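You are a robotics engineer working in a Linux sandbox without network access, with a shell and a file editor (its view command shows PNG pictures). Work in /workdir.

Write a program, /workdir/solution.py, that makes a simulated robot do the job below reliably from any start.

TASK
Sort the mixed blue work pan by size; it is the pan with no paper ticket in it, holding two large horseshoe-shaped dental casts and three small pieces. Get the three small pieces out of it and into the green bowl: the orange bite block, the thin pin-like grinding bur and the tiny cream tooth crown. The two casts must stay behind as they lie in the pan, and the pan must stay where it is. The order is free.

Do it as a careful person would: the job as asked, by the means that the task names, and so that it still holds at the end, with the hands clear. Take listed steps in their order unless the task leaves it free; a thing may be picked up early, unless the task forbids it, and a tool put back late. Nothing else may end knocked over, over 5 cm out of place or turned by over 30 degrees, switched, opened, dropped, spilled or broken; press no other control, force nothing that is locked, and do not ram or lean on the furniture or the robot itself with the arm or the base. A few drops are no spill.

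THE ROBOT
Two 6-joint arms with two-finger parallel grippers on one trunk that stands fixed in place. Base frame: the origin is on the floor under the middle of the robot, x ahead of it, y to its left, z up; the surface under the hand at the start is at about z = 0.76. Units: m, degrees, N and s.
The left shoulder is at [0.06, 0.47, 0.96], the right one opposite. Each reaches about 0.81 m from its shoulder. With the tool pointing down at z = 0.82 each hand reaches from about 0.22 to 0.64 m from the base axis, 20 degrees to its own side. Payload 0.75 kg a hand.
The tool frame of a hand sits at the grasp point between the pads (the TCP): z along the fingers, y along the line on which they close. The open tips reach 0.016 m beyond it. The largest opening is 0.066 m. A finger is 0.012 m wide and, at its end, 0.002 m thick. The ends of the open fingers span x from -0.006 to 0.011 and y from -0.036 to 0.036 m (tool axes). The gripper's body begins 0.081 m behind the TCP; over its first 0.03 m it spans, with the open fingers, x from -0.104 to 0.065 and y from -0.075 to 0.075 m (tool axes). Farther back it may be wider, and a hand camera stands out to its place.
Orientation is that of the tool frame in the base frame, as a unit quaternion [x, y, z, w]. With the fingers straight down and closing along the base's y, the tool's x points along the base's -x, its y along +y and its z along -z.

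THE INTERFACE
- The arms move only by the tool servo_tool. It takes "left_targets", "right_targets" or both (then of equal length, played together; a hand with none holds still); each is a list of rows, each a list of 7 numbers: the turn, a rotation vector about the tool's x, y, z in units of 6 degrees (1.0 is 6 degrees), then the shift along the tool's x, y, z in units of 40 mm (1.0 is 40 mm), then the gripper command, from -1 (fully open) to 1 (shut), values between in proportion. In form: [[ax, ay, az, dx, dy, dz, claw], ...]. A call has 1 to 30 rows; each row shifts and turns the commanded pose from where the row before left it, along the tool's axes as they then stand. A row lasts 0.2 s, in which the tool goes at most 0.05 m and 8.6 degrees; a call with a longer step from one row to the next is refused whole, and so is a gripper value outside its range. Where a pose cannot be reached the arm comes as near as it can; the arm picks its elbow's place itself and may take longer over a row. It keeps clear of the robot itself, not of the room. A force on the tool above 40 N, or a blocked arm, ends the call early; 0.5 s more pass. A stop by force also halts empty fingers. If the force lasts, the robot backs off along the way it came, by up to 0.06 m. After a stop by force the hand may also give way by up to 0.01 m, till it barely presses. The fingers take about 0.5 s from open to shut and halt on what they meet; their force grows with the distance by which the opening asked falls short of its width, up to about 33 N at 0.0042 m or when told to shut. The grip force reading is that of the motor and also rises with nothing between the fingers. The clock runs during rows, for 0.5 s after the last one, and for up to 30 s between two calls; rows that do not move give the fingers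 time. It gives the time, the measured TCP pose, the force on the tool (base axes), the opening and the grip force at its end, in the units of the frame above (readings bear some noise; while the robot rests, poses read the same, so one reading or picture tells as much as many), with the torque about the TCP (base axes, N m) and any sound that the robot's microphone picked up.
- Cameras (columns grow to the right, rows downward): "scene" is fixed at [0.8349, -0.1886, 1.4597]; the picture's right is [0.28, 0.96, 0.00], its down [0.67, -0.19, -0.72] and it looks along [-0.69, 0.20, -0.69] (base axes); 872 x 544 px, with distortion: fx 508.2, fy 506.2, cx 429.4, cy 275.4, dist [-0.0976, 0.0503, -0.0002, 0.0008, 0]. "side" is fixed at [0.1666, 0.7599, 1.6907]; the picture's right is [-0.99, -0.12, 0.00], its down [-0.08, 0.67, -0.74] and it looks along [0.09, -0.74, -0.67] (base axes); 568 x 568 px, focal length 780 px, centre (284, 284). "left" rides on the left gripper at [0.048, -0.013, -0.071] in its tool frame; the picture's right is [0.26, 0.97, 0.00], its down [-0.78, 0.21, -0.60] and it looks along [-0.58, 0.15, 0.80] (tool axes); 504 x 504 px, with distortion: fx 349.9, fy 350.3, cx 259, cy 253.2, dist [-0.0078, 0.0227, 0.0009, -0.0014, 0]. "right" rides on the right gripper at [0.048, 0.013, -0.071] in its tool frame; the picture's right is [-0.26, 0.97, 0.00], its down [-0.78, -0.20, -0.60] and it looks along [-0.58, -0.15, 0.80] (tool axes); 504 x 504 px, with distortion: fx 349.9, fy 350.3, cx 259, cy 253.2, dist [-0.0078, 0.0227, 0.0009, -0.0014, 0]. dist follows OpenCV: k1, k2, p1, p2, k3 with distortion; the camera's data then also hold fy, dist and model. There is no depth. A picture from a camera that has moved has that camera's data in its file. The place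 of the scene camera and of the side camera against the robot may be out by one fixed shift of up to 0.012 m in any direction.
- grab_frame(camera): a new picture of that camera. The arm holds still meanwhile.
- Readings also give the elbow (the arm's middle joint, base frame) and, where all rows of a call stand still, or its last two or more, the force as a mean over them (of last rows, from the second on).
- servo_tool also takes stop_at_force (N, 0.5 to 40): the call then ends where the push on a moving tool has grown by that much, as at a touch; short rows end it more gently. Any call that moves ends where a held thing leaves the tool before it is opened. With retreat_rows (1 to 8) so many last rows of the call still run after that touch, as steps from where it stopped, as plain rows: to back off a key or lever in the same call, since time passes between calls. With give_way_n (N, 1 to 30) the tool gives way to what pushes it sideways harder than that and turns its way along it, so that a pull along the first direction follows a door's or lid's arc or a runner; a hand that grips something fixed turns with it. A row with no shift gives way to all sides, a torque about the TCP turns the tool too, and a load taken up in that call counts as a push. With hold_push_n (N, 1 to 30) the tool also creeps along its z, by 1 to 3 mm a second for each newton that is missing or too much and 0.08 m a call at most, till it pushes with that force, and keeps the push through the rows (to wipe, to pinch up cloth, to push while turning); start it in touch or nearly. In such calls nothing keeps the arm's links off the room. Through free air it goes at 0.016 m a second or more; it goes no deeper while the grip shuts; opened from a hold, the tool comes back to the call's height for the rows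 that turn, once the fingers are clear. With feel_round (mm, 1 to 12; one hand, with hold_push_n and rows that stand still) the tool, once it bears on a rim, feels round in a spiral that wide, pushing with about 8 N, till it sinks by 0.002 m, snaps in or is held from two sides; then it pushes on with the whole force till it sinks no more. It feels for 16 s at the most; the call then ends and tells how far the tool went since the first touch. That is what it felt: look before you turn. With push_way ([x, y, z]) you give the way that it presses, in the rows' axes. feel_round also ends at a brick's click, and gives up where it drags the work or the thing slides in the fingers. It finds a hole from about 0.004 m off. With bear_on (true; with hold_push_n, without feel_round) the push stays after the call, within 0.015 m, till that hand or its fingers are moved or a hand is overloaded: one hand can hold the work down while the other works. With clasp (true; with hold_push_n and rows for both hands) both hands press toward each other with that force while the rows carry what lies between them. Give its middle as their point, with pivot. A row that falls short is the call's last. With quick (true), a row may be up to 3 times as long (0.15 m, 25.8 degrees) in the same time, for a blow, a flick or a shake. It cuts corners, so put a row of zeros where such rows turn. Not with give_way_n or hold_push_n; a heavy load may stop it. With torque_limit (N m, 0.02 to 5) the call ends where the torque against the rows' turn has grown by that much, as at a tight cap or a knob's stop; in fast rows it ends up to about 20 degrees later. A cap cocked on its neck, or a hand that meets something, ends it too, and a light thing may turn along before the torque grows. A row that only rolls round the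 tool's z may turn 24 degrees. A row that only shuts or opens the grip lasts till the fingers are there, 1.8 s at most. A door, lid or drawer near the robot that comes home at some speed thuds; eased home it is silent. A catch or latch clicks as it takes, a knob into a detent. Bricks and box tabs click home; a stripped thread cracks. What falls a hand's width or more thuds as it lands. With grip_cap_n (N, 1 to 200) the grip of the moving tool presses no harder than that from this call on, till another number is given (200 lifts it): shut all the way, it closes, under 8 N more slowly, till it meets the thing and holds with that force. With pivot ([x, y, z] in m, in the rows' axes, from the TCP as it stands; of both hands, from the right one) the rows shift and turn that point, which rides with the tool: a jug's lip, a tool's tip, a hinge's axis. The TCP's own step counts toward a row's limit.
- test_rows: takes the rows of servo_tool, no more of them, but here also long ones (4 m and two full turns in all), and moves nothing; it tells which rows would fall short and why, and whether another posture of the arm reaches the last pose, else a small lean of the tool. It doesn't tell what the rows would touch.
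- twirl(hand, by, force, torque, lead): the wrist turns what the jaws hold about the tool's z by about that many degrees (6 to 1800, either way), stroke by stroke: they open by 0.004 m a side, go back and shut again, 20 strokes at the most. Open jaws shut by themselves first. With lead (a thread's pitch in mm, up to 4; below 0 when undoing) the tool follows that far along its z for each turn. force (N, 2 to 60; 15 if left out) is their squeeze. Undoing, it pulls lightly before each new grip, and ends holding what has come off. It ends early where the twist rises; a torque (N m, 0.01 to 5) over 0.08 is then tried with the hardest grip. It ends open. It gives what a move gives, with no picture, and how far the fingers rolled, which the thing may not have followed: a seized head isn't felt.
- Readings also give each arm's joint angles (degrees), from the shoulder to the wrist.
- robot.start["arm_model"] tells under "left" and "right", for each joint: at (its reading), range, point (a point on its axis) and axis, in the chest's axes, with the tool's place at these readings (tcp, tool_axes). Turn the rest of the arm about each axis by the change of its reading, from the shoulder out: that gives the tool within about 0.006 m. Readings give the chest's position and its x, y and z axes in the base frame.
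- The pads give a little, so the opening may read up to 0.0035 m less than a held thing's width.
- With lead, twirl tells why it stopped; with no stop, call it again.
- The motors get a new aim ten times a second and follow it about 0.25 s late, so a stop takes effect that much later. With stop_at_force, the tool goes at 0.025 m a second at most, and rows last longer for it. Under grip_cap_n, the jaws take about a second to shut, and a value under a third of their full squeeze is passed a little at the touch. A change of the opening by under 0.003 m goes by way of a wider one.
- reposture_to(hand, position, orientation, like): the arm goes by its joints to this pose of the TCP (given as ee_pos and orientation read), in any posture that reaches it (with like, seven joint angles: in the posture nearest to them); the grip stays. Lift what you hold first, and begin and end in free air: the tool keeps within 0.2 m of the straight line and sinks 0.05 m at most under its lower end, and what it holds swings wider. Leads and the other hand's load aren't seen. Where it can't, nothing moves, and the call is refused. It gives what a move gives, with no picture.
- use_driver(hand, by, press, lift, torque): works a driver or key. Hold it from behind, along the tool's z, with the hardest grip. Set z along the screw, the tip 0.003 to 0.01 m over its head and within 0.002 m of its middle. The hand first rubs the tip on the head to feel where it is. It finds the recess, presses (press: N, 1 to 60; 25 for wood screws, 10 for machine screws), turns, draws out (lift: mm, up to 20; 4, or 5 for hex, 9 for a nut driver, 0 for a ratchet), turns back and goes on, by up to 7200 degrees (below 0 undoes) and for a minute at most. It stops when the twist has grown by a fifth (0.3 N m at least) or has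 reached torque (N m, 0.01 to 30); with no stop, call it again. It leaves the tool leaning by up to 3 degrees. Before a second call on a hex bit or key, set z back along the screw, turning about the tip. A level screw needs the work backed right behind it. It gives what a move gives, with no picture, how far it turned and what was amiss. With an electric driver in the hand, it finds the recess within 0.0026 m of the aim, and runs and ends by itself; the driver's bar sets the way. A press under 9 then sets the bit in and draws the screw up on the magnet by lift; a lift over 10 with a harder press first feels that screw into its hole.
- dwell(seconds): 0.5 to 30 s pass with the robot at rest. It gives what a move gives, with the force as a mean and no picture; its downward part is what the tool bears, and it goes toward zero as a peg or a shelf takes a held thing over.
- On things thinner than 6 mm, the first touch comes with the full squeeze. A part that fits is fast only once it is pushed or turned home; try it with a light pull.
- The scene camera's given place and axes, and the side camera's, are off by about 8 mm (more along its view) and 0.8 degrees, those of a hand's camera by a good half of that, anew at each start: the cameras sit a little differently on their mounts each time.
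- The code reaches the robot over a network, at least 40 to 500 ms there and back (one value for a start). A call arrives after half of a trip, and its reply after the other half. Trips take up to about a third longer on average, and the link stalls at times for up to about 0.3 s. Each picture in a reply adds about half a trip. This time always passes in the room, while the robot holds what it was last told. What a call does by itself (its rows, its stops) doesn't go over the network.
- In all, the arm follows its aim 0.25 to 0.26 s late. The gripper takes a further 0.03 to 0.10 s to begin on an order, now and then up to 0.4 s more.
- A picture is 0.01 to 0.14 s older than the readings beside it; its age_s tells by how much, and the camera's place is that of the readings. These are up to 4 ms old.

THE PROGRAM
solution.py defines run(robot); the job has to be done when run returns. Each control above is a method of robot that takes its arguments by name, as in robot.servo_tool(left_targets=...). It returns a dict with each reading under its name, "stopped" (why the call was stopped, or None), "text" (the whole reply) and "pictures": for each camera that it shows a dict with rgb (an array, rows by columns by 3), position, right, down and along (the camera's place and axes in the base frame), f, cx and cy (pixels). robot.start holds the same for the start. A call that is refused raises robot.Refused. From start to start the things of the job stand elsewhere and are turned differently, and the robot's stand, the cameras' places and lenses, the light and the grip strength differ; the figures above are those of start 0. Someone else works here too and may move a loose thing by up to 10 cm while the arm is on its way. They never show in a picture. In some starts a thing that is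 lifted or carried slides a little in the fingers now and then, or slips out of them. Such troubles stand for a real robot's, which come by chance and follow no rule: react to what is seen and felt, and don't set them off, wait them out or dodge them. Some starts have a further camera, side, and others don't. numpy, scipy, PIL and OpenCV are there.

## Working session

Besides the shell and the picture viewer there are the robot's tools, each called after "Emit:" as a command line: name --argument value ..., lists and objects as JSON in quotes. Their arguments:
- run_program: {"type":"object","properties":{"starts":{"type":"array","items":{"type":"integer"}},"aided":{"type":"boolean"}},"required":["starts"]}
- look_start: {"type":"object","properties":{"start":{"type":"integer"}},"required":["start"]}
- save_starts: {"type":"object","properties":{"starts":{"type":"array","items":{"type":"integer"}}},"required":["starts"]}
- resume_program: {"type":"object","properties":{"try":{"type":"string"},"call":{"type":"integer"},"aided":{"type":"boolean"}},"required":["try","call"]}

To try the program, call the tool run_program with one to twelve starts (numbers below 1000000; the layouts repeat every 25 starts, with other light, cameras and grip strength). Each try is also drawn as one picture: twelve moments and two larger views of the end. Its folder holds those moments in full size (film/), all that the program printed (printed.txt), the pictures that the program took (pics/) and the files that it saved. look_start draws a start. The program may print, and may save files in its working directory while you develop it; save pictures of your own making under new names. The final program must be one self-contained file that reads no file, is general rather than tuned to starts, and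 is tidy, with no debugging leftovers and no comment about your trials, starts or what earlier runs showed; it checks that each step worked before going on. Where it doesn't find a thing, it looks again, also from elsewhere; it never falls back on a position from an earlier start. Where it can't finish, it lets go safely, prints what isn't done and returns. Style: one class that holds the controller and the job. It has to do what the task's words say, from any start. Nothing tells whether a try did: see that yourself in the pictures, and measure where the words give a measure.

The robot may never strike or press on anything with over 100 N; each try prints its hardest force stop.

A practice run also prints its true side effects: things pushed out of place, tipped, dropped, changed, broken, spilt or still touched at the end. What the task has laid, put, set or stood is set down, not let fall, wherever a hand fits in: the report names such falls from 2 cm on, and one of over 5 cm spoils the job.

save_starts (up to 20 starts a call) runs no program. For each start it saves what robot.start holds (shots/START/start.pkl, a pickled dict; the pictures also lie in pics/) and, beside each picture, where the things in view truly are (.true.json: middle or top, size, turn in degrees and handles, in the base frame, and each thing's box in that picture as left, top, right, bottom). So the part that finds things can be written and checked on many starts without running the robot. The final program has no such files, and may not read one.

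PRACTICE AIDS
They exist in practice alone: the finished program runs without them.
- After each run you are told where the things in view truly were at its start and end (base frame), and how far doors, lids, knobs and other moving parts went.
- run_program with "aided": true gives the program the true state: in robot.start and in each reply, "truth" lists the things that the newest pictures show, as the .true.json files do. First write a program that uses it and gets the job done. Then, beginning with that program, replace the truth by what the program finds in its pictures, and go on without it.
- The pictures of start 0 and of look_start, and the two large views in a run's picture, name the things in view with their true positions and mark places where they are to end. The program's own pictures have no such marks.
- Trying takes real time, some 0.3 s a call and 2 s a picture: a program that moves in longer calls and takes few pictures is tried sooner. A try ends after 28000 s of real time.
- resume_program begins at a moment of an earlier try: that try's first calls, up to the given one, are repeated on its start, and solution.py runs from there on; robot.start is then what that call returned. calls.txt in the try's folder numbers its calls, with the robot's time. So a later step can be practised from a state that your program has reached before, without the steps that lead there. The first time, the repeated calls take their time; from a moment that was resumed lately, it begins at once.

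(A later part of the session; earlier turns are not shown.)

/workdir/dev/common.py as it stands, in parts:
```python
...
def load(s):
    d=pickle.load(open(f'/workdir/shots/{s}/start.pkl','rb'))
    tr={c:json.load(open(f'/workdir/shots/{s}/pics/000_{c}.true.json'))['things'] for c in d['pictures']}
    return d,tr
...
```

```bash
cd /workdir; cat > dev/base0.py <<'E'
import pickle
import numpy as np
from scipy.spatial.transform import Rotation as Ro
np.set_printoptions(precision=4,suppress=True,linewidth=200)
DOWN=np.diag([-1.,1,-1])
def orient(yaw,lean=0,to=(1,0)):
    to=np.array([to[0],to[1],0.]);to/=np.linalg.norm(to)
    return (Ro.from_rotvec(np.radians(lean)*np.cross([0,0,-1],to))*Ro.from_rotvec([0,0,np.radians(yaw)])).as_matrix()@DOWN
class B:
    def __init__(s,robot):
        s.r=robot;s.last=robot.start;s.log=[]
        s.cmd={h:s.pose(h) for h in('left','right')};s.g={'left':-1,'right':-1}
        s.keep('start',None)
    def pose(s,h): return np.array(s.last[h+'_ee_pos']),Ro.from_quat(s.last[h+'_orientation']).as_matrix()
    def keep(s,tag,h,o=None):
        o=o or s.last
        s.log.append(dict(tag=tag,hand=h,cmd=dict(s.cmd),g=dict(s.g),o=o))
    def dump(s): pickle.dump(s.log,open('log.pkl','wb'))
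    def go(s,h,p=None,R=None,g=None,step=0.02,tag='',hold=0,**kw):
        p0,R0=s.cmd[h];p=p0 if p is None else np.array(p,float);R=R0 if R is None else R
        if g is not None:s.g[h]=g
        rv=Ro.from_matrix(R0.T@R).as_rotvec()
        n=int(max(1,np.ceil(np.linalg.norm(p-p0)/step),np.ceil(np.degrees(np.linalg.norm(rv))/6)))
        rows=[];Rk=R0
        for k in range(n):
            rows.append([*(np.degrees(rv)/n/6),*(Rk.T@(p-p0)/n/0.04),s.g[h]]);Rk=Rk@Ro.from_rotvec(rv/n).as_matrix()
        rows+=[[0]*6+[s.g[h]]]*hold
        rows=[[float(v) for v in r] for r in rows]
        s.last=s.r.servo_tool(**{h+'_targets':rows},**kw);s.cmd[h]=(p,R)
        s.show(h,tag);s.keep(tag,h)
    def show(s,h,tag):
        q,Q=s.pose(h);p,R=s.cmd[h];o=s.last
        print(f"{len(s.log):3d} {tag:10s} t={o['time_s']:.1f} pos",q,'err mm',np.round((q-p)*1e3,1),'rot',np.round(np.degrees(Ro.from_matrix(Q@R.T).as_rotvec()),1),'F',o[h+'_ft_force'],'w',o[h+'_grip_width'],o[h+'_grip_force'],o['stopped'] or '',list(o.get('pictures',{})))
    def grab(s,c,tag=''):
        o=s.r.grab_frame(camera=c);s.keep(tag,c,o);return o
    def truth(s,n):
        t=s.r.start['truth']
        if isinstance(t,dict): t=t.get('things',t)
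        return [x for x in t if x['name']==n][0]
E
cat dev/base0.py - > solution.py <<'E'
def run(robot):
    b=B(robot)
    print(str(robot.start['truth'])[:600])
    try:
        pan=np.array(b.truth('blue work pan')['centre']);bowl=np.array(b.truth('green mixing bowl')['centre'])
        bur=np.array(b.truth('grinding bur')['centre']);cr=np.array(b.truth('porcelain crown')['centre']);bb=np.array(b.truth('bite block')['centre'])
        h='left'
        print(robot.test_rows(left_targets=[[0,0,5,2,0,1,-1],[0,0,0,-20,0,1,-1]])['text'])
        b.go('right',[0.25,-0.33,1.03],tag='park',step=0.03)
        print(b.last['text'])
        p=b.cmd[h][0]
        b.go(h,[p[0]-0.01,p[1],0.90],orient(0),tag='down')
        b.go(h,tag='still');b.go(h,tag='still',hold=3)
        b.go(h,[bowl[0],bowl[1],0.895],tag='bowl')
        o=b.grab('left','g');print(o['text'],o.keys())
        b.go(h,[pan[0]-0.02,bowl[1]-0.02,0.89],tag='pan')
        b.go(h,[bur[0],bur[1],0.86],tag='bur86')
        b.go(h,[bur[0],bur[1],0.83],tag='bur83')
        for g in(-0.5,0,0.5,1,0): b.go(h,g=g,tag=f'g{g}',hold=2)
        b.go(h,[bur[0]+0.01,bur[1],0.83],tag='+x')
        b.go(h,[bur[0]+0.012,bur[1],0.83],tag='+x2')
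        b.go(h,[bur[0]+0.010,bur[1],0.83],tag='-x2')
        b.go(h,[bur[0]+0.008,bur[1],0.83],tag='-x2')
        b.go(h,[bur[0]+0.004,bur[1],0.83],tag='-x4')
        b.go(h,[bur[0],bur[1],0.83],tag='-x4')
        b.go(h,[cr[0],cr[1],0.83],tag='cr83')
        b.go(h,[cr[0],cr[1],0.81],tag='cr81')
        b.go(h,[bur[0],bur[1],0.81],tag='bur81')
        for z in np.arange(0.80,0.765,-0.004):
            b.go(h,[bur[0],bur[1],z],tag=f'z{z:.3f}')
        b.go(h,g=1,tag='shut',hold=3)
        b.go(h,[bur[0],bur[1],0.83],tag='up')
        b.grab('scene')
    finally: b.dump()
E
```

```text
(no output)
```

Emit:
run_program --starts '[1]' --aided true

```text
start 1: the program ran to its end; ended at 50 s after 36 calls; force stops 0; side effects: bur is still touched; picture: runs/003_start1/film.png
truly, at the start (base frame, m): bite block middle [0.406, 0.04, 0.769], turned -90.0 degrees; green mixing bowl middle [0.262, 0.08, 0.803], turned -90.0 degrees; grinding bur middle [0.392, 0.095, 0.764], turned -90.0 degrees; porcelain crown middle [0.405, 0.14, 0.768], turned -90.0 degrees; dental cast middle [0.375, -0.079, 0.777], turned 61.0 degrees; dental cast middle [0.439, -0.025, 0.777], turned -79.0 degrees; lamp head middle [0.423, 0.24, 1.257], turned to -0.0 degrees (shut 0.0, open 35.0); blue work pan middle [0.405, 0.04, 0.797], turned 0.0 degrees; lamp button middle [0.407, 0.2, 1.302], slid to -0.0 (shut 0.0, open 0.003); blue spatula middle [0.558, -0.055, 0.771], turned 26.0 degrees; paper tissue middle [0.545, -0.042, 0.768]; locking tweezers leaf middle [0.468, -0.255, 0.768], turned to 4.5 degrees (shut 0.0, open 4.0); stirring stick middle [0.59, -0.187, 0.82], turned -1.0 degrees; stirring stick middle [0.59, -0.199, 0.819], turned 2.0 degrees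; locking tweezers middle [0.464, -0.252, 0.761], turned 89.0 degrees; paper tissue middle [0.57, -0.057, 0.769]
truly, at the end (base frame, m): bite block middle [0.406, 0.051, 0.769], turned -90.0 degrees; green mixing bowl middle [0.262, 0.08, 0.803], turned -90.0 degrees; porcelain crown middle [0.406, 0.15, 0.768], turned -90.0 degrees; dental cast middle [0.375, -0.069, 0.777], turned 60.0 degrees; dental cast middle [0.439, -0.015, 0.777], turned -79.0 degrees; blue work pan middle [0.405, 0.05, 0.797], turned 0.0 degrees; syringe plunger middle [0.468, 0.242, 0.767], slid to 0.0 (shut 0.0, open 0.045); stain brush middle [0.583, 0.128, 0.783], turned -14.0 degrees; thin glaze brush middle [0.535, 0.215, 0.762], turned -92.0 degrees; lid middle [0.509, 0.272, 0.82], turned -115.0 degrees; thinner bottle middle [0.509, 0.272, 0.792], turned -115.0 degrees; paper tissue middle [0.545, -0.042, 0.768]; palette lid middle [0.596, 0.168, 0.773], turned -93.0 degrees; stain palette middle [0.596, 0.168, 0.766], turned -93.0 degrees; glaze syringe middle [0.466, 0.321, 0.767], turned 91.0 degrees; blue spatula middle [0.558, -0.055, 0.771], turned 26.0 degrees
truly, parts that move: lamp head turns from 0 (shut) to 35 (open) degrees: -0 at the start, -0 to -0 on the way, -0 at the end; lamp button slides from 0 (shut) to 3 (open) mm: -0 at the start, -0 to -0 on the way, -0 at the end; locking tweezers leaf turns from 0 (shut) to 4 (open) degrees: 4.5 at the start, 4.5 to 4.5 on the way, 4.5 at the end; powder jar lid turns from 0 (shut) to 170 (open) degrees: 128 at the start, 128 to 128 on the way, 128 at the end; tweezers slide lock slides from 0 (shut) to 80 (open) mm: 0 at the start, 0 to 0 on the way, 0 at the end; syringe plunger slides from 0 (shut) to 45 (open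) mm: -0 at the start, -0 to -0 on the way, 0 at the end; ceramic-tipped tweezers leaf turns from 0 (shut) to 4 (open) degrees: 4.5 at the start, 4.5 to 4.5 on the way, 4.5 at the end
 w 0.0329 0.0  []
 16 +x2        t=27.2 pos [0.4016 0.0934 0.8325] err mm [-2.4 -1.6  2.5] rot [-0.1  0.   0. ] F [-13.2, 12.7, 1.5] w 0.0329 0.1  []
 17 -x2        t=28.3 pos [0.4018 0.0933 0.8324] err mm [-0.2 -1.7  2.4] rot [-0.1  0.   0. ] F [-0.2, 1.2, 2.9] w 0.0329 0.1  []
 18 -x2        t=29.5 pos [0.4015 0.0935 0.832 ] err mm [ 1.5 -1.5  2. ] rot [0.  0.1 0. ] F [3.9, -2.9, 3.3] w 0.0329 0.1  []
 19 -x4        t=30.6 pos [0.3964 0.0951 0.8272] err mm [ 0.4  0.1 -2.8] rot [ 0.5  0.6 -0.1] F [6.9, -7.8, 1.2] w 0.0329 0.1  []
 20 -x4        t=31.6 pos [0.3921 0.096  0.8228] err mm [ 0.1  1.  -7.2] rot [ 0.8  0.8 -0.1] F [9.5, -10.1, -1.1] w 0.0329 0.1  []
 21 cr83       t=33.2 pos [0.4014 0.1396 0.8162] err mm [ -3.6  -0.4 -13.8] rot [1.3 1.4 0. ] F [13.2, -12.8, -4.9] w 0.0329 0.0  []
 22 cr81       t=34.3 pos [0.404  0.1375 0.8123] err mm [-1.  -2.5  2.3] rot [ 0.1  0.2 -0.1] F [5.0, -5.5, 2.8] w 0.0329 0.0  []
 23 bur81      t=35.7 pos [0.3922 0.0961 0.8123] err mm [0.2 1.1 2.3] rot [-0.1  0.  -0.1] F [-11.3, 13.8, 1.9] w 0.0329 0.1  []
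 24 z0.800     t=36.8 pos [0.3925 0.0949 0.8045] err mm [ 0.5 -0.1  4.5] rot [-0.1  0.  -0.1] F [-5.2, 6.2, 4.7] w 0.0329 0.1  []
 25 z0.796     t=38.0 pos [0.3928 0.0938 0.8013] err mm [ 0.8 -1.2  5.3] rot [-0.2 -0.1 -0.1] F [-0.8, 1.1, 5.7] w 0.0329 0.0  []
 26 z0.792     t=39.0 pos [0.3931 0.0935 0.7967] err mm [ 1.1 -1.5  4.7] rot [-0.2 -0.1 -0.1] F [-1.7, 2.3, 5.0] w 0.0329 0.0  []
 27 z0.788     t=40.1 pos [0.3936 0.0931 0.794 ] err mm [ 1.6 -1.9  6. ] rot [-0.5 -0.2 -0.1] F [1.9, -1.1, 5.7] w 0.0329 0.0  []
 28 z0.784     t=41.2 pos [0.3936 0.0932 0.7904] err mm [ 1.6 -1.8  6.4] rot [-0.3 -0.2 -0.1] F [0.5, 0.4, 6.1] w 0.0329 0.0  []
 29 z0.780     t=42.3 pos [0.3935 0.0929 0.7862] err mm [ 1.5 -2.1  6.2] rot [-0.3 -0.2 -0.1] F [1.9, -1.9, 5.5] w 0.0329 0.1  []
 30 z0.776     t=43.4 pos [0.3936 0.0927 0.7818] err mm [ 1.6 -2.3  5.8] rot [-0.3 -0.2 -0.1] F [1.5, -1.4, 4.7] w 0.0329 0.0  []
 31 z0.772     t=44.5 pos [0.3939 0.0924 0.78  ] err mm [ 1.9 -2.6  8. ] rot [-0.3 -0.3 -0.1] F [0.8, -1.3, 10.3] w 0.0327 0.0  []
 32 z0.768     t=45.5 pos [0.3942 0.0917 0.7798] err mm [ 2.2 -3.3 11.8] rot [-0.6 -0.5 -0.1] F [-1.8, 3.1, 14.2] w 0.0323 0.0  []
 33 shut       t=47.5 pos [0.3943 0.0899 0.7796] err mm [ 2.3 -5.1 11.6] rot [-1.  -0.7 -0.2] F [-2.1, 1.2, 12.9] w 0.0007 33.2  []
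 34 up         t=49.1 pos [0.3872 0.0983 0.811 ] err mm [ -4.8   3.3 -19. ] rot [ 1.7  1.6 -0.2] F [-0.1, -0.3, -8.3] w 0.0007 33.0  []
```

```bash
cd /workdir; ls runs/003_start1 runs/003_start1/pics runs/003_start1/film; head -c 6500 runs/003_start1/printed.txt | cut -c1-700
```

```text
runs/003_start1:
calls.txt
film
film.png
log.pkl
pics
printed.txt
solution.py

runs/003_start1/film:
00_0s.png
01_6s.png
02_13s.png
03_19s.png
04_25s.png
05_31s.png
06_31s.png
07_37s.png
08_42s.png
09_49s.png
10_49s.png
11_50s.png

runs/003_start1/pics:
000_left.json
000_left.png
000_right.json
000_right.png
000_scene.json
000_scene.png
000_side.json
000_side.png
008_left.json
008_left.png
044_scene.json
044_scene.png
[{'name': 'bite block', 'centre': [0.406, 0.04, 0.769], 'size': [0.05, 0.026, 0.012], 'yaw': -90.0, 'tilt': 0, 'foot_top_z': [0.763, 0.775]}, {'name': 'green mixing bowl', 'centre': [0.262, 0.08, 0.803], 'size': [0.128, 0.125, 0.085], 'yaw': -90.0, 'tilt': 0, 'foot_top_z': [0.76, 0.845]}, {'name': 'grinding bur', 'centre': [0.392, 0.095, 0.764], 'size': [0.004, 0.003, 0.027], 'yaw': -90.0, 'tilt': 88, 'foot_top_z': [0.762, 0.767]}, {'name': 'porcelain crown', 'centre': [0.405, 0.14, 0.768], 'size': [0.01, 0.01, 0.01], 'yaw': -90.0, 'tilt': 0, 'foot_top_z': [0.763, 0.773]}, {'name': 'dental cas
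left hand would fall short: row 2 (row 2: the arm is stretched; short by 0.527 m and 0.0 degrees; no clear posture reaches the last pose from here)
  1 park       t=2.9 pos [ 0.2516 -0.3259  1.0293] err mm [ 1.6  4.1 -0.7] rot [ 0.2  0.1 -0. ] F [8.6, 8.1, 3.6] w 0.0662 0.1  []
time_s: 2.9
left_ee_pos: [0.2385, 0.165, 1.0535]
left_orientation: [0.0, 1.0, 0.003, -0.004]
left_ft_force: [-0.2, -2.7, 1.9]
left_wrist_torque: [0.16, 0.01, 0.03]
left_grip_width: 0.0661
left_grip_force: 0.0
left_joint angles: [59.5, -0.8, 0.0, 92.3, 0.3, 89.0, 59.4]
left_elbow: [0.089, 0.4242, 1.2636]
right_ee_pos: [0.2516, -0.3259, 1.0293]
right_orientation: [0.0, 1.0, -0.003, -0.004]
right_ft_force: [8.6, 8.1, 3.6]
right_wrist_torque: [0.31, -0.33, -0.06]
right_grip_width: 0.0662
right_grip_force: 0.1
right_joint angles: [36.9, -21.9, 0.0, 117.9, 0.1, 84.6, 36.8]
right_elbow: [0.0132, -0.5041, 1.2653]
right joints allow a turn about the tool's z of: [130.0, -210.0]
chest position: [0.0002, -0.0, 0.9599]
chest axes: [[1.0, 0.0, 0.0], [0.0, 1.0, 0.0], [0.0, 0.0, 1.0]]
  2 down       t=5.4 pos [0.2305 0.1645 0.907 ] err mm [ 1.7 -0.6  7. ] rot [-0.3 -0.3  0. ] F [0.6, -1.1, 6.2] w 0.0661 0.0  []
  3 still      t=6.5 pos [0.2304 0.1642 0.9061] err mm [ 1.6 -0.9  6.1] rot [-0.3 -0.3  0. ] F [1.8, -0.5, 6.6] w 0.0661 0.1  []
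  4 still      t=8.2 pos [0.2302 0.1644 0.9058] err mm [ 1.4 -0.7  5.8] rot [-0.3 -0.3  0. ] F [0.3, 1.0, 5.2] w 0.0661 0.1  []
  5 bowl       t=10.1 pos [0.2616 0.0826 0.8975] err mm [-0.4  2.6  2.5] rot [-0.2 -0.3  0. ] F [-5.5, 13.2, -0.8] w 0.0661 0.0  []
taken dict_keys(['stopped', 'text', 'taken', 'truth', 'pictures'])
  7 pan        t=13.0 pos [0.3828 0.0598 0.892 ] err mm [-2.2 -0.2  2. ] rot [-0.1 -0.2  0. ] F [-12.7, 15.5, -1.0] w 0.0661 0.2  []
  8 bur86      t=14.5 pos [0.389  0.0952 0.8445] err mm [ -3.    0.2 -15.5] rot [1.5 1.1 0. ] F [14.9, -16.0, -4.2] w 0.0661 0.0  []
  9 bur83      t=15.8 pos [0.3926 0.092  0.8367] err mm [ 0.6 -3.   6.7] rot [-0.5 -0.5 -0.1] F [1.0, -1.7, 4.8] w 0.0661 0.1  []
 10 g-0.5      t=17.4 pos [0.3916 0.0923 0.8334] err mm [-0.4 -2.7  3.4] rot [-0.3  0.  -0.1] F [-7.2, 8.3, 1.7] w 0.0499 0.1  []
 11 g0         t=19.2 pos [0.3916 0.0924 0.8331] err mm [-0.4 -2.6  3.1] rot [-0.3  0.  -0.1] F [-0.3, 0.0, 4.6] w 0.033 0.0  []
 12 g0.5       t=20.9 pos [0.3916 0.0926 0.8329] err mm [-0.4 -2.4  2.9] rot [-0.3  0.1 -0.1] F [-7.0, 6.6, 1.4] w 0.0169 0.1  []
 13 g1         t=22.5 pos [0.3918 0.0925 0.8327] err mm [-0.2 -2.5  2.7] rot [-0.3  0.1 -0.1] F [-7.6, 5.7, 1.5] w 0.0001 25.6  []
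 14 g0         t=25.0 pos [0.3916 0.0921 0.8327] err mm [-0.4 -2.9  2.7] rot [-0.3  0.1 -0.1] F [1.4, -2.5, 1.7] w 0.0329 0.1  []
 15 +x         t=26.1 pos [0.3997 0.0934 0.8325] err mm [-2.3 -1.6  2.5] rot [-0.5 -0.1  0. ] F [-12.7, 12.5, 1.4] w 0.0329 0.0  []
 16 +x2        t=27.2 pos [0.4016 0.0934 0.8325] err mm [-2.4 -1.6  2.5] rot [-0.1  0.   0. ] F [-13.2, 12.7, 1.5] w 0.0329 0.1  []
 17 -x2        t=28.3 pos [0.4018 0.0933 0.8324] err mm [-0.2 -1.7  2.4] rot [-0.1  0.   0. ] F [-0.2, 1.2, 2.9] w 0.0329 0.1  []
 18 -x2        t=29.5 pos [0.4015 0.0935 0.832 ] err mm [ 1.5 -1.5  2. ] rot [0.  0.1 0. ] F [3.9, -2.9, 3.3] w 0.0329 0.1  []
 19 -x4        t=30.6 pos [0.3964 0.0951 0.8272] err mm [ 0.4  0.1 -2.8] rot [ 0.5  0.6 -0.1] F [6.9, -7.8, 1.2] w 0.0329 0.1  []
 20 -x4        t=31.6 pos [0.3921 0.096  0.8228] err mm [ 0.1  1.  -7.2] rot [ 0.8  0.8 -0.1] F [9.5, -10.1, -1.1] w 0.0329 0.1  []
 21 cr83       t=33.2 pos [0.4014 0.1396 0.8162] err mm [ -3.6  -0.4 -13.8] rot [1.3 1.4 0. ] F [13.2, -12.8, -4.9] w 0.0329 0.0  []
 22 cr81       t=34.3 pos [0.404  0.1375 0.8123] err mm [-1.  -2.5  2.3] rot [ 0.1  0.2 -0.1] F [5.0, -5.5, 2.8] w 0.0329 0.0  []
 23 bur81      t=35.7 pos [0.3922 0.0961 0.8123] err mm [0.2 1.1 2.3] rot [-0.1  0.  -0.1] F [-11.3, 13.8, 1.9] w 0.0329 0.1  []
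 24 z0.800     t=36.8 pos [0.3925 0.0949 0.8045] err mm [ 0.5 -0.1  4.5] rot [-0.1  0.  -0.1] F [-5.2, 6.2, 4.7] w 0.0329 0.1  []
 25 z0.796     t=38.0 pos [0.3928 0.0938 0.8013] err mm [ 0.8 -1.2  5.3] rot [-0.2 -0.1 -0.1] F [-0.8, 1.1, 5.7] w 0.0329 0.0  []
 26 z0.792     t=39.0 pos [0.3931 0.0935 0.7967] err mm [ 1.1 -1.5  4.7] rot [-0.2 -0.1 -0.1] F [-1.7, 2.3, 5.0] w 0.0329 0.0  []
 27 z0.788     t=40.1 pos [0.3936 0.0931 0.794 ] err mm [ 1.6 -1.9  6. ] rot [-0.5 -0.2 -0.1] F [1.9, -1.1, 5.7] w 0.0329 0.0  []
 28 z0.784     t=41.2 pos [0.3936 0.0932 0.7904] err mm [ 1.6 -1.8  6.4] rot [-0.3 -0.2 -0.1] F [0.5, 0.4, 6.1] w 0.0329 0.0  []
 29 z0.780     t=42.3 pos [0.3935 0.0929 0.7862] err mm [ 1.5 -2.1  6.2] rot [-0.3 -0.2 -0.1] F [1.9, -1.9, 5.5] w 0.0329 0.1  []
 30 z0.776     t=43.4 pos [0.3936 0.0927 0.7818] err mm [ 1.6 -2.3  5.8] rot [-0.3 -0.2 -0.1] F [1.5, -1.4, 4.7] w 0.0329 0.0  []
 31 z0.772     t=44.5 pos [0.3939 0.0924 0.78  ] err mm [ 1.9 -2.6  8. ] rot [-0.3 -0.3 -0.1] F [0.8, -1.3, 10.3] w 0.0327 0.0  []
 32 z0.768     t=45.5 pos [0.3942 0.0917 0.7798] err mm [ 2.2 -3.3 11.8] rot [-0.6 -0.5 -0.1] F [-1.8, 3.1, 14.2] w 0.0323 0.0  []
 33 shut       t=47.5 pos [0.3943 0.0899 0.7796] err mm [ 2.3 -5.1 11.6] rot [-1.  -0.7 -0.2] F [-2.1, 1.2, 12.9] w 0.0007 33.2  []
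 34 up         t=49.1 pos [0.3872 0.0983 0.811 ] err mm [ -4.8   3.3 -19. ] rot [ 1.7  1.6 -0.2] F [-0.1, -0.3, -8.3] w 0.0007 33.0  []
```

View /workdir/runs/003_start1/film.png

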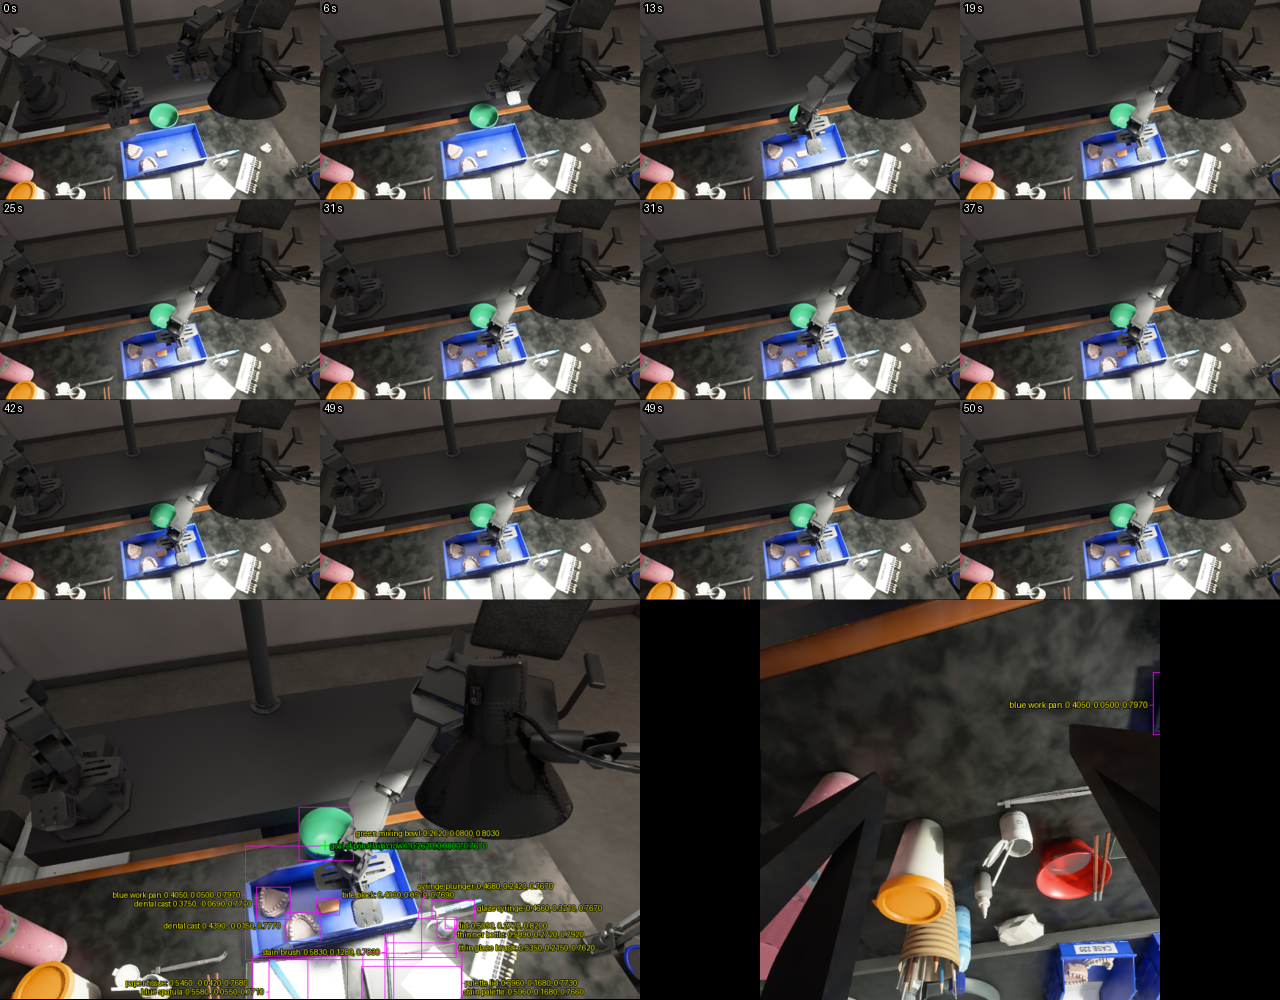

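```bash
cd /workdir; cat > dev/kin.py <<'E'
import numpy as np
from scipy.spatial.transform import Rotation as Ro
class Arm:
    def __init__(s,start,h):
        m=start['arm_model'][h]; k=[0,1,3,4,5,6]; c=np.array(start['chest position'])
        s.q0=np.radians(np.array(m['at'])[k]); s.pt=np.array(m['point'])[k]+c; s.ax=np.array(m['axis'])[k]; s.ax/=np.linalg.norm(s.ax,axis=1)[:,None]
        s.tcp=np.array(m['tcp'])+c; s.R0=Ro.from_matrix(np.array(m['tool_axes']).T).as_matrix()
    def fk(s,q):
        R=np.eye(3);t=np.zeros(3);P=[];A=[]
        for j in range(6):
            P.append(R@s.pt[j]+t);A.append(R@s.ax[j])
            Q=Ro.from_rotvec(s.ax[j]*(q[j]-s.q0[j])).as_matrix()
            t=t+R@(s.pt[j]-Q@s.pt[j]);R=R@Q
        p=R@s.tcp+t;P=np.array(P);A=np.array(A)
        return p,R@s.R0,np.vstack([np.cross(A,p-P).T,A.T]),P
    def ik(s,p,R,q):
        q=q.copy()
        for _ in range(40):
            a,B,J,_=s.fk(q);e=np.r_[p-a,Ro.from_matrix(R@B.T).as_rotvec()]
            if np.abs(e).max()<1e-6:break
            d=np.linalg.solve(J.T@J+1e-7*np.eye(6),J.T@e);q+=d*min(1,0.3/np.abs(d).max())
        return q
def joints(o,h): return np.radians(np.array(o[h+'_joint angles'])[[0,1,3,4,5,6]])
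E
cat > dev/a4.py <<'E'
import sys,pickle; sys.path.insert(0,'dev')
from kin import *
np.set_printoptions(precision=2,suppress=True,linewidth=220,sign=' ',floatmode='fixed')
L=pickle.load(open(sys.argv[1]+'/log.pkl','rb')); st=L[0]['o']; arms={h:Arm(st,h) for h in('left','right')}
prev={}
for i,e in enumerate(L):
    h=e['hand'];o=e['o']
    if h not in arms or 'time_s' not in o: continue
    a=arms[h];q=joints(o,h); p,R,J,_=a.fk(q)
    qm=a.ik(np.array(o[h+'_ee_pos']),Ro.from_quat(o[h+'_orientation']).as_matrix(),q)
    qc=a.ik(*e['cmd'][h],q); tau=J.T@np.r_[o[h+'_ft_force'],o[h+'_wrist_torque']]
    print(f"{e['tag']:7s}",'fk',np.round(np.abs(p-o[h+'_ee_pos']).max()*1e3,1),'dq',np.degrees(q-prev.get(h,q)),'lag',np.degrees(qc-qm),'tau',tau[:5]);prev[h]=q
E
python3 dev/a4.py runs/003_start1
```

```text
park    fk 0.1 dq [ 0.00  0.00  0.00  0.00  0.00  0.00] lag [-0.35 -0.71  0.44 -0.26  0.32 -0.32] tau [ 0.25 -0.50 -4.23  0.32 -2.79]
down    fk 0.4 dq [ 0.00  0.00  0.00  0.00  0.00  0.00] lag [ 0.12  0.72  0.58  0.15 -0.83  0.04] tau [ 0.00 -1.99 -1.82  0.06 -0.01]
still   fk 0.5 dq [ 0.00  0.00  0.10  0.00 -0.20  0.00] lag [ 0.08  0.60  0.54  0.15 -0.67  0.00] tau [-0.47 -2.02 -1.83 -0.17  0.09]
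still   fk 0.4 dq [ 0.00  0.00  0.10  0.00  0.00  0.00] lag [ 0.07  0.61  0.45  0.15 -0.60 -0.01] tau [-0.26 -1.46 -0.80 -0.07  0.45]
bowl    fk 0.3 dq [  1.70  15.40 -20.80   0.00   5.50   1.60] lag [ 0.02  0.84 -0.82  0.22  0.34 -0.07] tau [-0.54  0.94  4.51 -0.14  2.55]
pan     fk 0.6 dq [-10.80  16.80 -27.30   0.00  10.70 -10.70] lag [-0.24  0.56 -0.60  0.11  0.28 -0.27] tau [ 0.21  1.62  5.43  0.02  3.73]
bur86   fk 0.4 dq [-3.10 -0.10  9.60  0.10 -7.40 -3.20] lag [-0.29 -2.07  0.54  0.13 -0.34 -0.34] tau [-0.30 -0.14 -5.52 -0.23 -4.11]
bur83   fk 0.3 dq [ 0.00 -0.10  1.80  0.00 -4.30  0.00] lag [-0.19  0.51  0.47  0.05 -0.33 -0.10] tau [ 0.19 -2.33 -1.62  0.01 -0.07]
g-0.5   fk 0.5 dq [-0.10  0.40  0.10  0.30 -0.10 -0.30] lag [-0.15  0.14  0.46 -0.25 -0.34  0.07] tau [-0.04  0.19  2.79 -0.09  1.84]
g0      fk 0.3 dq [ 0.00  0.00  0.00  0.00  0.10  0.00] lag [-0.14  0.13  0.42 -0.25 -0.29  0.08] tau [ 0.09 -2.11 -1.01  0.03  0.22]
g0.5    fk 0.1 dq [ 0.00  0.00  0.00  0.00  0.00  0.00] lag [-0.09  0.09  0.45 -0.35 -0.36  0.17] tau [ 0.46  0.22  2.47  0.11  1.62]
g1      fk 0.7 dq [ 0.00  0.10  0.00  0.00  0.00 -0.10] lag [-0.08  0.03  0.51 -0.35 -0.36  0.18] tau [ 0.97  0.17  2.38  0.28  1.59]
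g0      fk 0.6 dq [-0.10  0.00 -0.10  0.20  0.00  0.00] lag [-0.13  0.00  0.57 -0.35 -0.39  0.13] tau [ 0.38 -1.10 -1.27  0.03 -0.45]
+x      fk 0.4 dq [-0.60  0.70 -1.30 -0.20  0.30 -0.50] lag [-0.23  0.56 -0.51 -0.25  0.37 -0.12] tau [ 0.45  1.23  5.08  0.30  3.23]
+x2     fk 0.6 dq [-0.10  0.50 -0.80 -0.20  0.70 -0.10] lag [-0.29  0.35 -0.13 -0.08 -0.13 -0.26] tau [ 0.55  1.21  5.13  0.30  3.28]
-x2     fk 0.5 dq [ 0.00  0.00 -0.10  0.00  0.00  0.00] lag [-0.12  0.05  0.41 -0.08 -0.38 -0.08] tau [-0.38 -1.30 -0.42 -0.05  0.25]
-x2     fk 0.3 dq [ 0.00  0.00  0.10  0.00  0.00  0.00] lag [ 0.05 -0.28  0.94 -0.09 -0.74  0.08] tau [-0.47 -1.96 -2.12 -0.11 -0.62]
-x4     fk 0.7 dq [ 0.20  0.00  1.00  0.00 -0.30  0.30] lag [ 0.09 -0.75  0.81 -0.13 -0.78  0.26] tau [-0.02 -1.66 -3.41  0.12 -1.75]
-x4     fk 0.3 dq [ 0.40  0.00  0.90  0.00 -0.50  0.30] lag [ 0.11 -1.25  0.79 -0.07 -0.67  0.26] tau [-0.19 -1.02 -3.99 -0.00 -2.44]
cr83    fk 0.5 dq [-4.40 -3.20  7.50  0.00 -3.40 -4.30] lag [-0.31 -2.06  0.73 -0.06 -0.54 -0.29] tau [-0.03  0.00 -4.93  0.04 -3.39]
cr81    fk 0.5 dq [ 0.00 -0.10  1.10  0.00 -2.70 -0.10] lag [-0.27 -0.07  0.65 -0.09 -0.82 -0.11] tau [ 0.21 -2.13 -3.05  0.10 -1.17]
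bur81   fk 0.5 dq [ 4.40  3.60 -6.80  0.00  2.80  4.40] lag [ 0.13  0.40 -0.25 -0.09 -0.06  0.29] tau [-0.35  1.36  5.28 -0.06  3.24]
z0.800  fk 0.7 dq [ 0.00  0.90 -0.20  0.00 -0.70  0.10] lag [ 0.07  0.43  0.16 -0.09 -0.51  0.22] tau [-0.10 -0.76  1.90  0.03  1.96]
z0.796  fk 1.0 dq [ 0.00  0.40  0.00  0.00 -0.60  0.00] lag [ 0.00  0.44  0.33 -0.08 -0.52  0.16] tau [-0.08 -2.29 -0.66  0.05  0.63]
z0.792  fk 0.4 dq [ 0.10  0.50  0.00  0.00 -0.50  0.00] lag [ 0.01  0.31  0.44 -0.08 -0.50  0.16] tau [-0.18 -1.70  0.05  0.06  0.92]
z0.788  fk 0.2 dq [ 0.00  0.30  0.10  0.00 -0.50  0.00] lag [ 0.05  0.49  0.38 -0.15 -0.38  0.24] tau [-0.35 -2.84 -1.84 -0.06 -0.05]
z0.784  fk 0.2 dq [ 0.00  0.40  0.00  0.00 -0.30  0.00] lag [ 0.02  0.50  0.45 -0.07 -0.54  0.17] tau [-0.34 -2.67 -1.19 -0.06  0.39]
z0.780  fk 0.4 dq [ 0.00  0.50  0.00  0.00 -0.60  0.00] lag [-0.01  0.46  0.48 -0.07 -0.53  0.14] tau [-0.07 -2.89 -2.03  0.03 -0.20]
z0.776  fk 0.5 dq [ 0.00  0.50  0.10  0.00 -0.50  0.00] lag [-0.01  0.39  0.53 -0.07 -0.52  0.13] tau [-0.07 -2.37 -1.58  0.01 -0.06]
z0.772  fk 0.4 dq [ 0.00  0.10  0.00  0.00 -0.40  0.00] lag [-0.05  0.61  0.60  0.04 -0.72  0.05] tau [ 0.18 -5.10 -2.82  0.10  0.04]
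z0.768  fk 0.4 dq [ 0.00  0.00  0.10  0.00 -0.30  0.00] lag [-0.05  1.06  0.57 -0.04 -0.90  0.09] tau [-0.37 -6.21 -2.06 -0.02  0.99]
shut    fk 0.3 dq [ 0.10  0.10 -0.10  0.10 -0.30  0.00] lag [-0.12  1.09  0.46 -0.20 -0.32  0.22] tau [ 0.36 -6.02 -2.41  0.19  0.50]
up      fk 0.8 dq [ 0.00 -2.90 -1.10  0.00  7.60  0.00] lag [-0.14 -2.23  0.08 -0.07 -0.20  0.12] tau [ 0.09  3.74  1.73  0.14 -0.44]
```

```bash
cd /workdir; cat dev/base0.py - > solution.py <<'E'
def run(robot):
    b=B(robot)
    try:
        T=lambda n:np.array(b.truth(n)['centre'])
        pan,bowl,bur,cr,bb=map(T,('blue work pan','green mixing bowl','grinding bur','porcelain crown','bite block'))
        yaw=b.truth('blue work pan')['yaw']
        h='left' if yaw==0 else 'right'
        ex=orient(yaw)@[-1,0,0];ey=orient(yaw)@[0,1,0]
        if h=='left': b.go('right',[0.27,-0.3,1.03],tag='park',step=0.03)
        p=b.cmd[h][0]
        def at(c,z,dx=0,dy=0,tag='',R=None,g=None,pic=True):
            q=c+dx*ex+dy*ey;q[2]=z
            b.go(h,q,R,g,tag=tag,hold=1)
            if pic:b.grab(h,tag)
        b.go(h,[p[0]-0.01,p[1],0.905],orient(yaw),tag='down');b.grab(h,'down')
        at(bowl,0.9,tag='bowl')
        at(bowl,0.9,0.06,tag='between')
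        at(pan,0.89,-0.02,0.03,tag='pan')
        at(bur,0.86,tag='bur86')
        at(bur,0.83,tag='bur83')
        at(bur,0.83,g=1,tag='shut')
        at(bur,0.83,g=0.5,tag='g.5')
        at(bur,0.805,g=0,tag='bur805')
        at(bur,0.785,tag='bur785')
        at(bur,0.776,tag='bur776')
        at(bur,0.85,tag='up85')
        at(cr,0.84,tag='cr84')
        at(cr,0.80,tag='cr80')
        at(cr,0.785,tag='cr785')
        at(cr,0.86,tag='up86',pic=False)
        at(bur,0.86,g=-1,tag='b86',pic=False)
        if yaw!=0 or pan[1]>0:
            at(bb,0.85,tag='bb85')
            at(bb,0.85,R=orient(yaw-90),g=-0.4,tag='bb85r')
            at(bb,0.81,tag='bb81r')
            at(bb,0.91,tag='bb91',pic=False)
        else: at(bur,0.905,dy=-0.02,tag='up',pic=False)
        at(bowl,0.905,R=orient(yaw),g=0.5,tag='bowl')
        at(bowl,0.85,tag='bowl85')
        at(bowl,0.805,tag='bowl805')
        b.grab('scene');b.grab('side')
        at(bowl,0.91,tag='out',pic=False)
    finally: b.dump()
E
```

```text
(no output)
```

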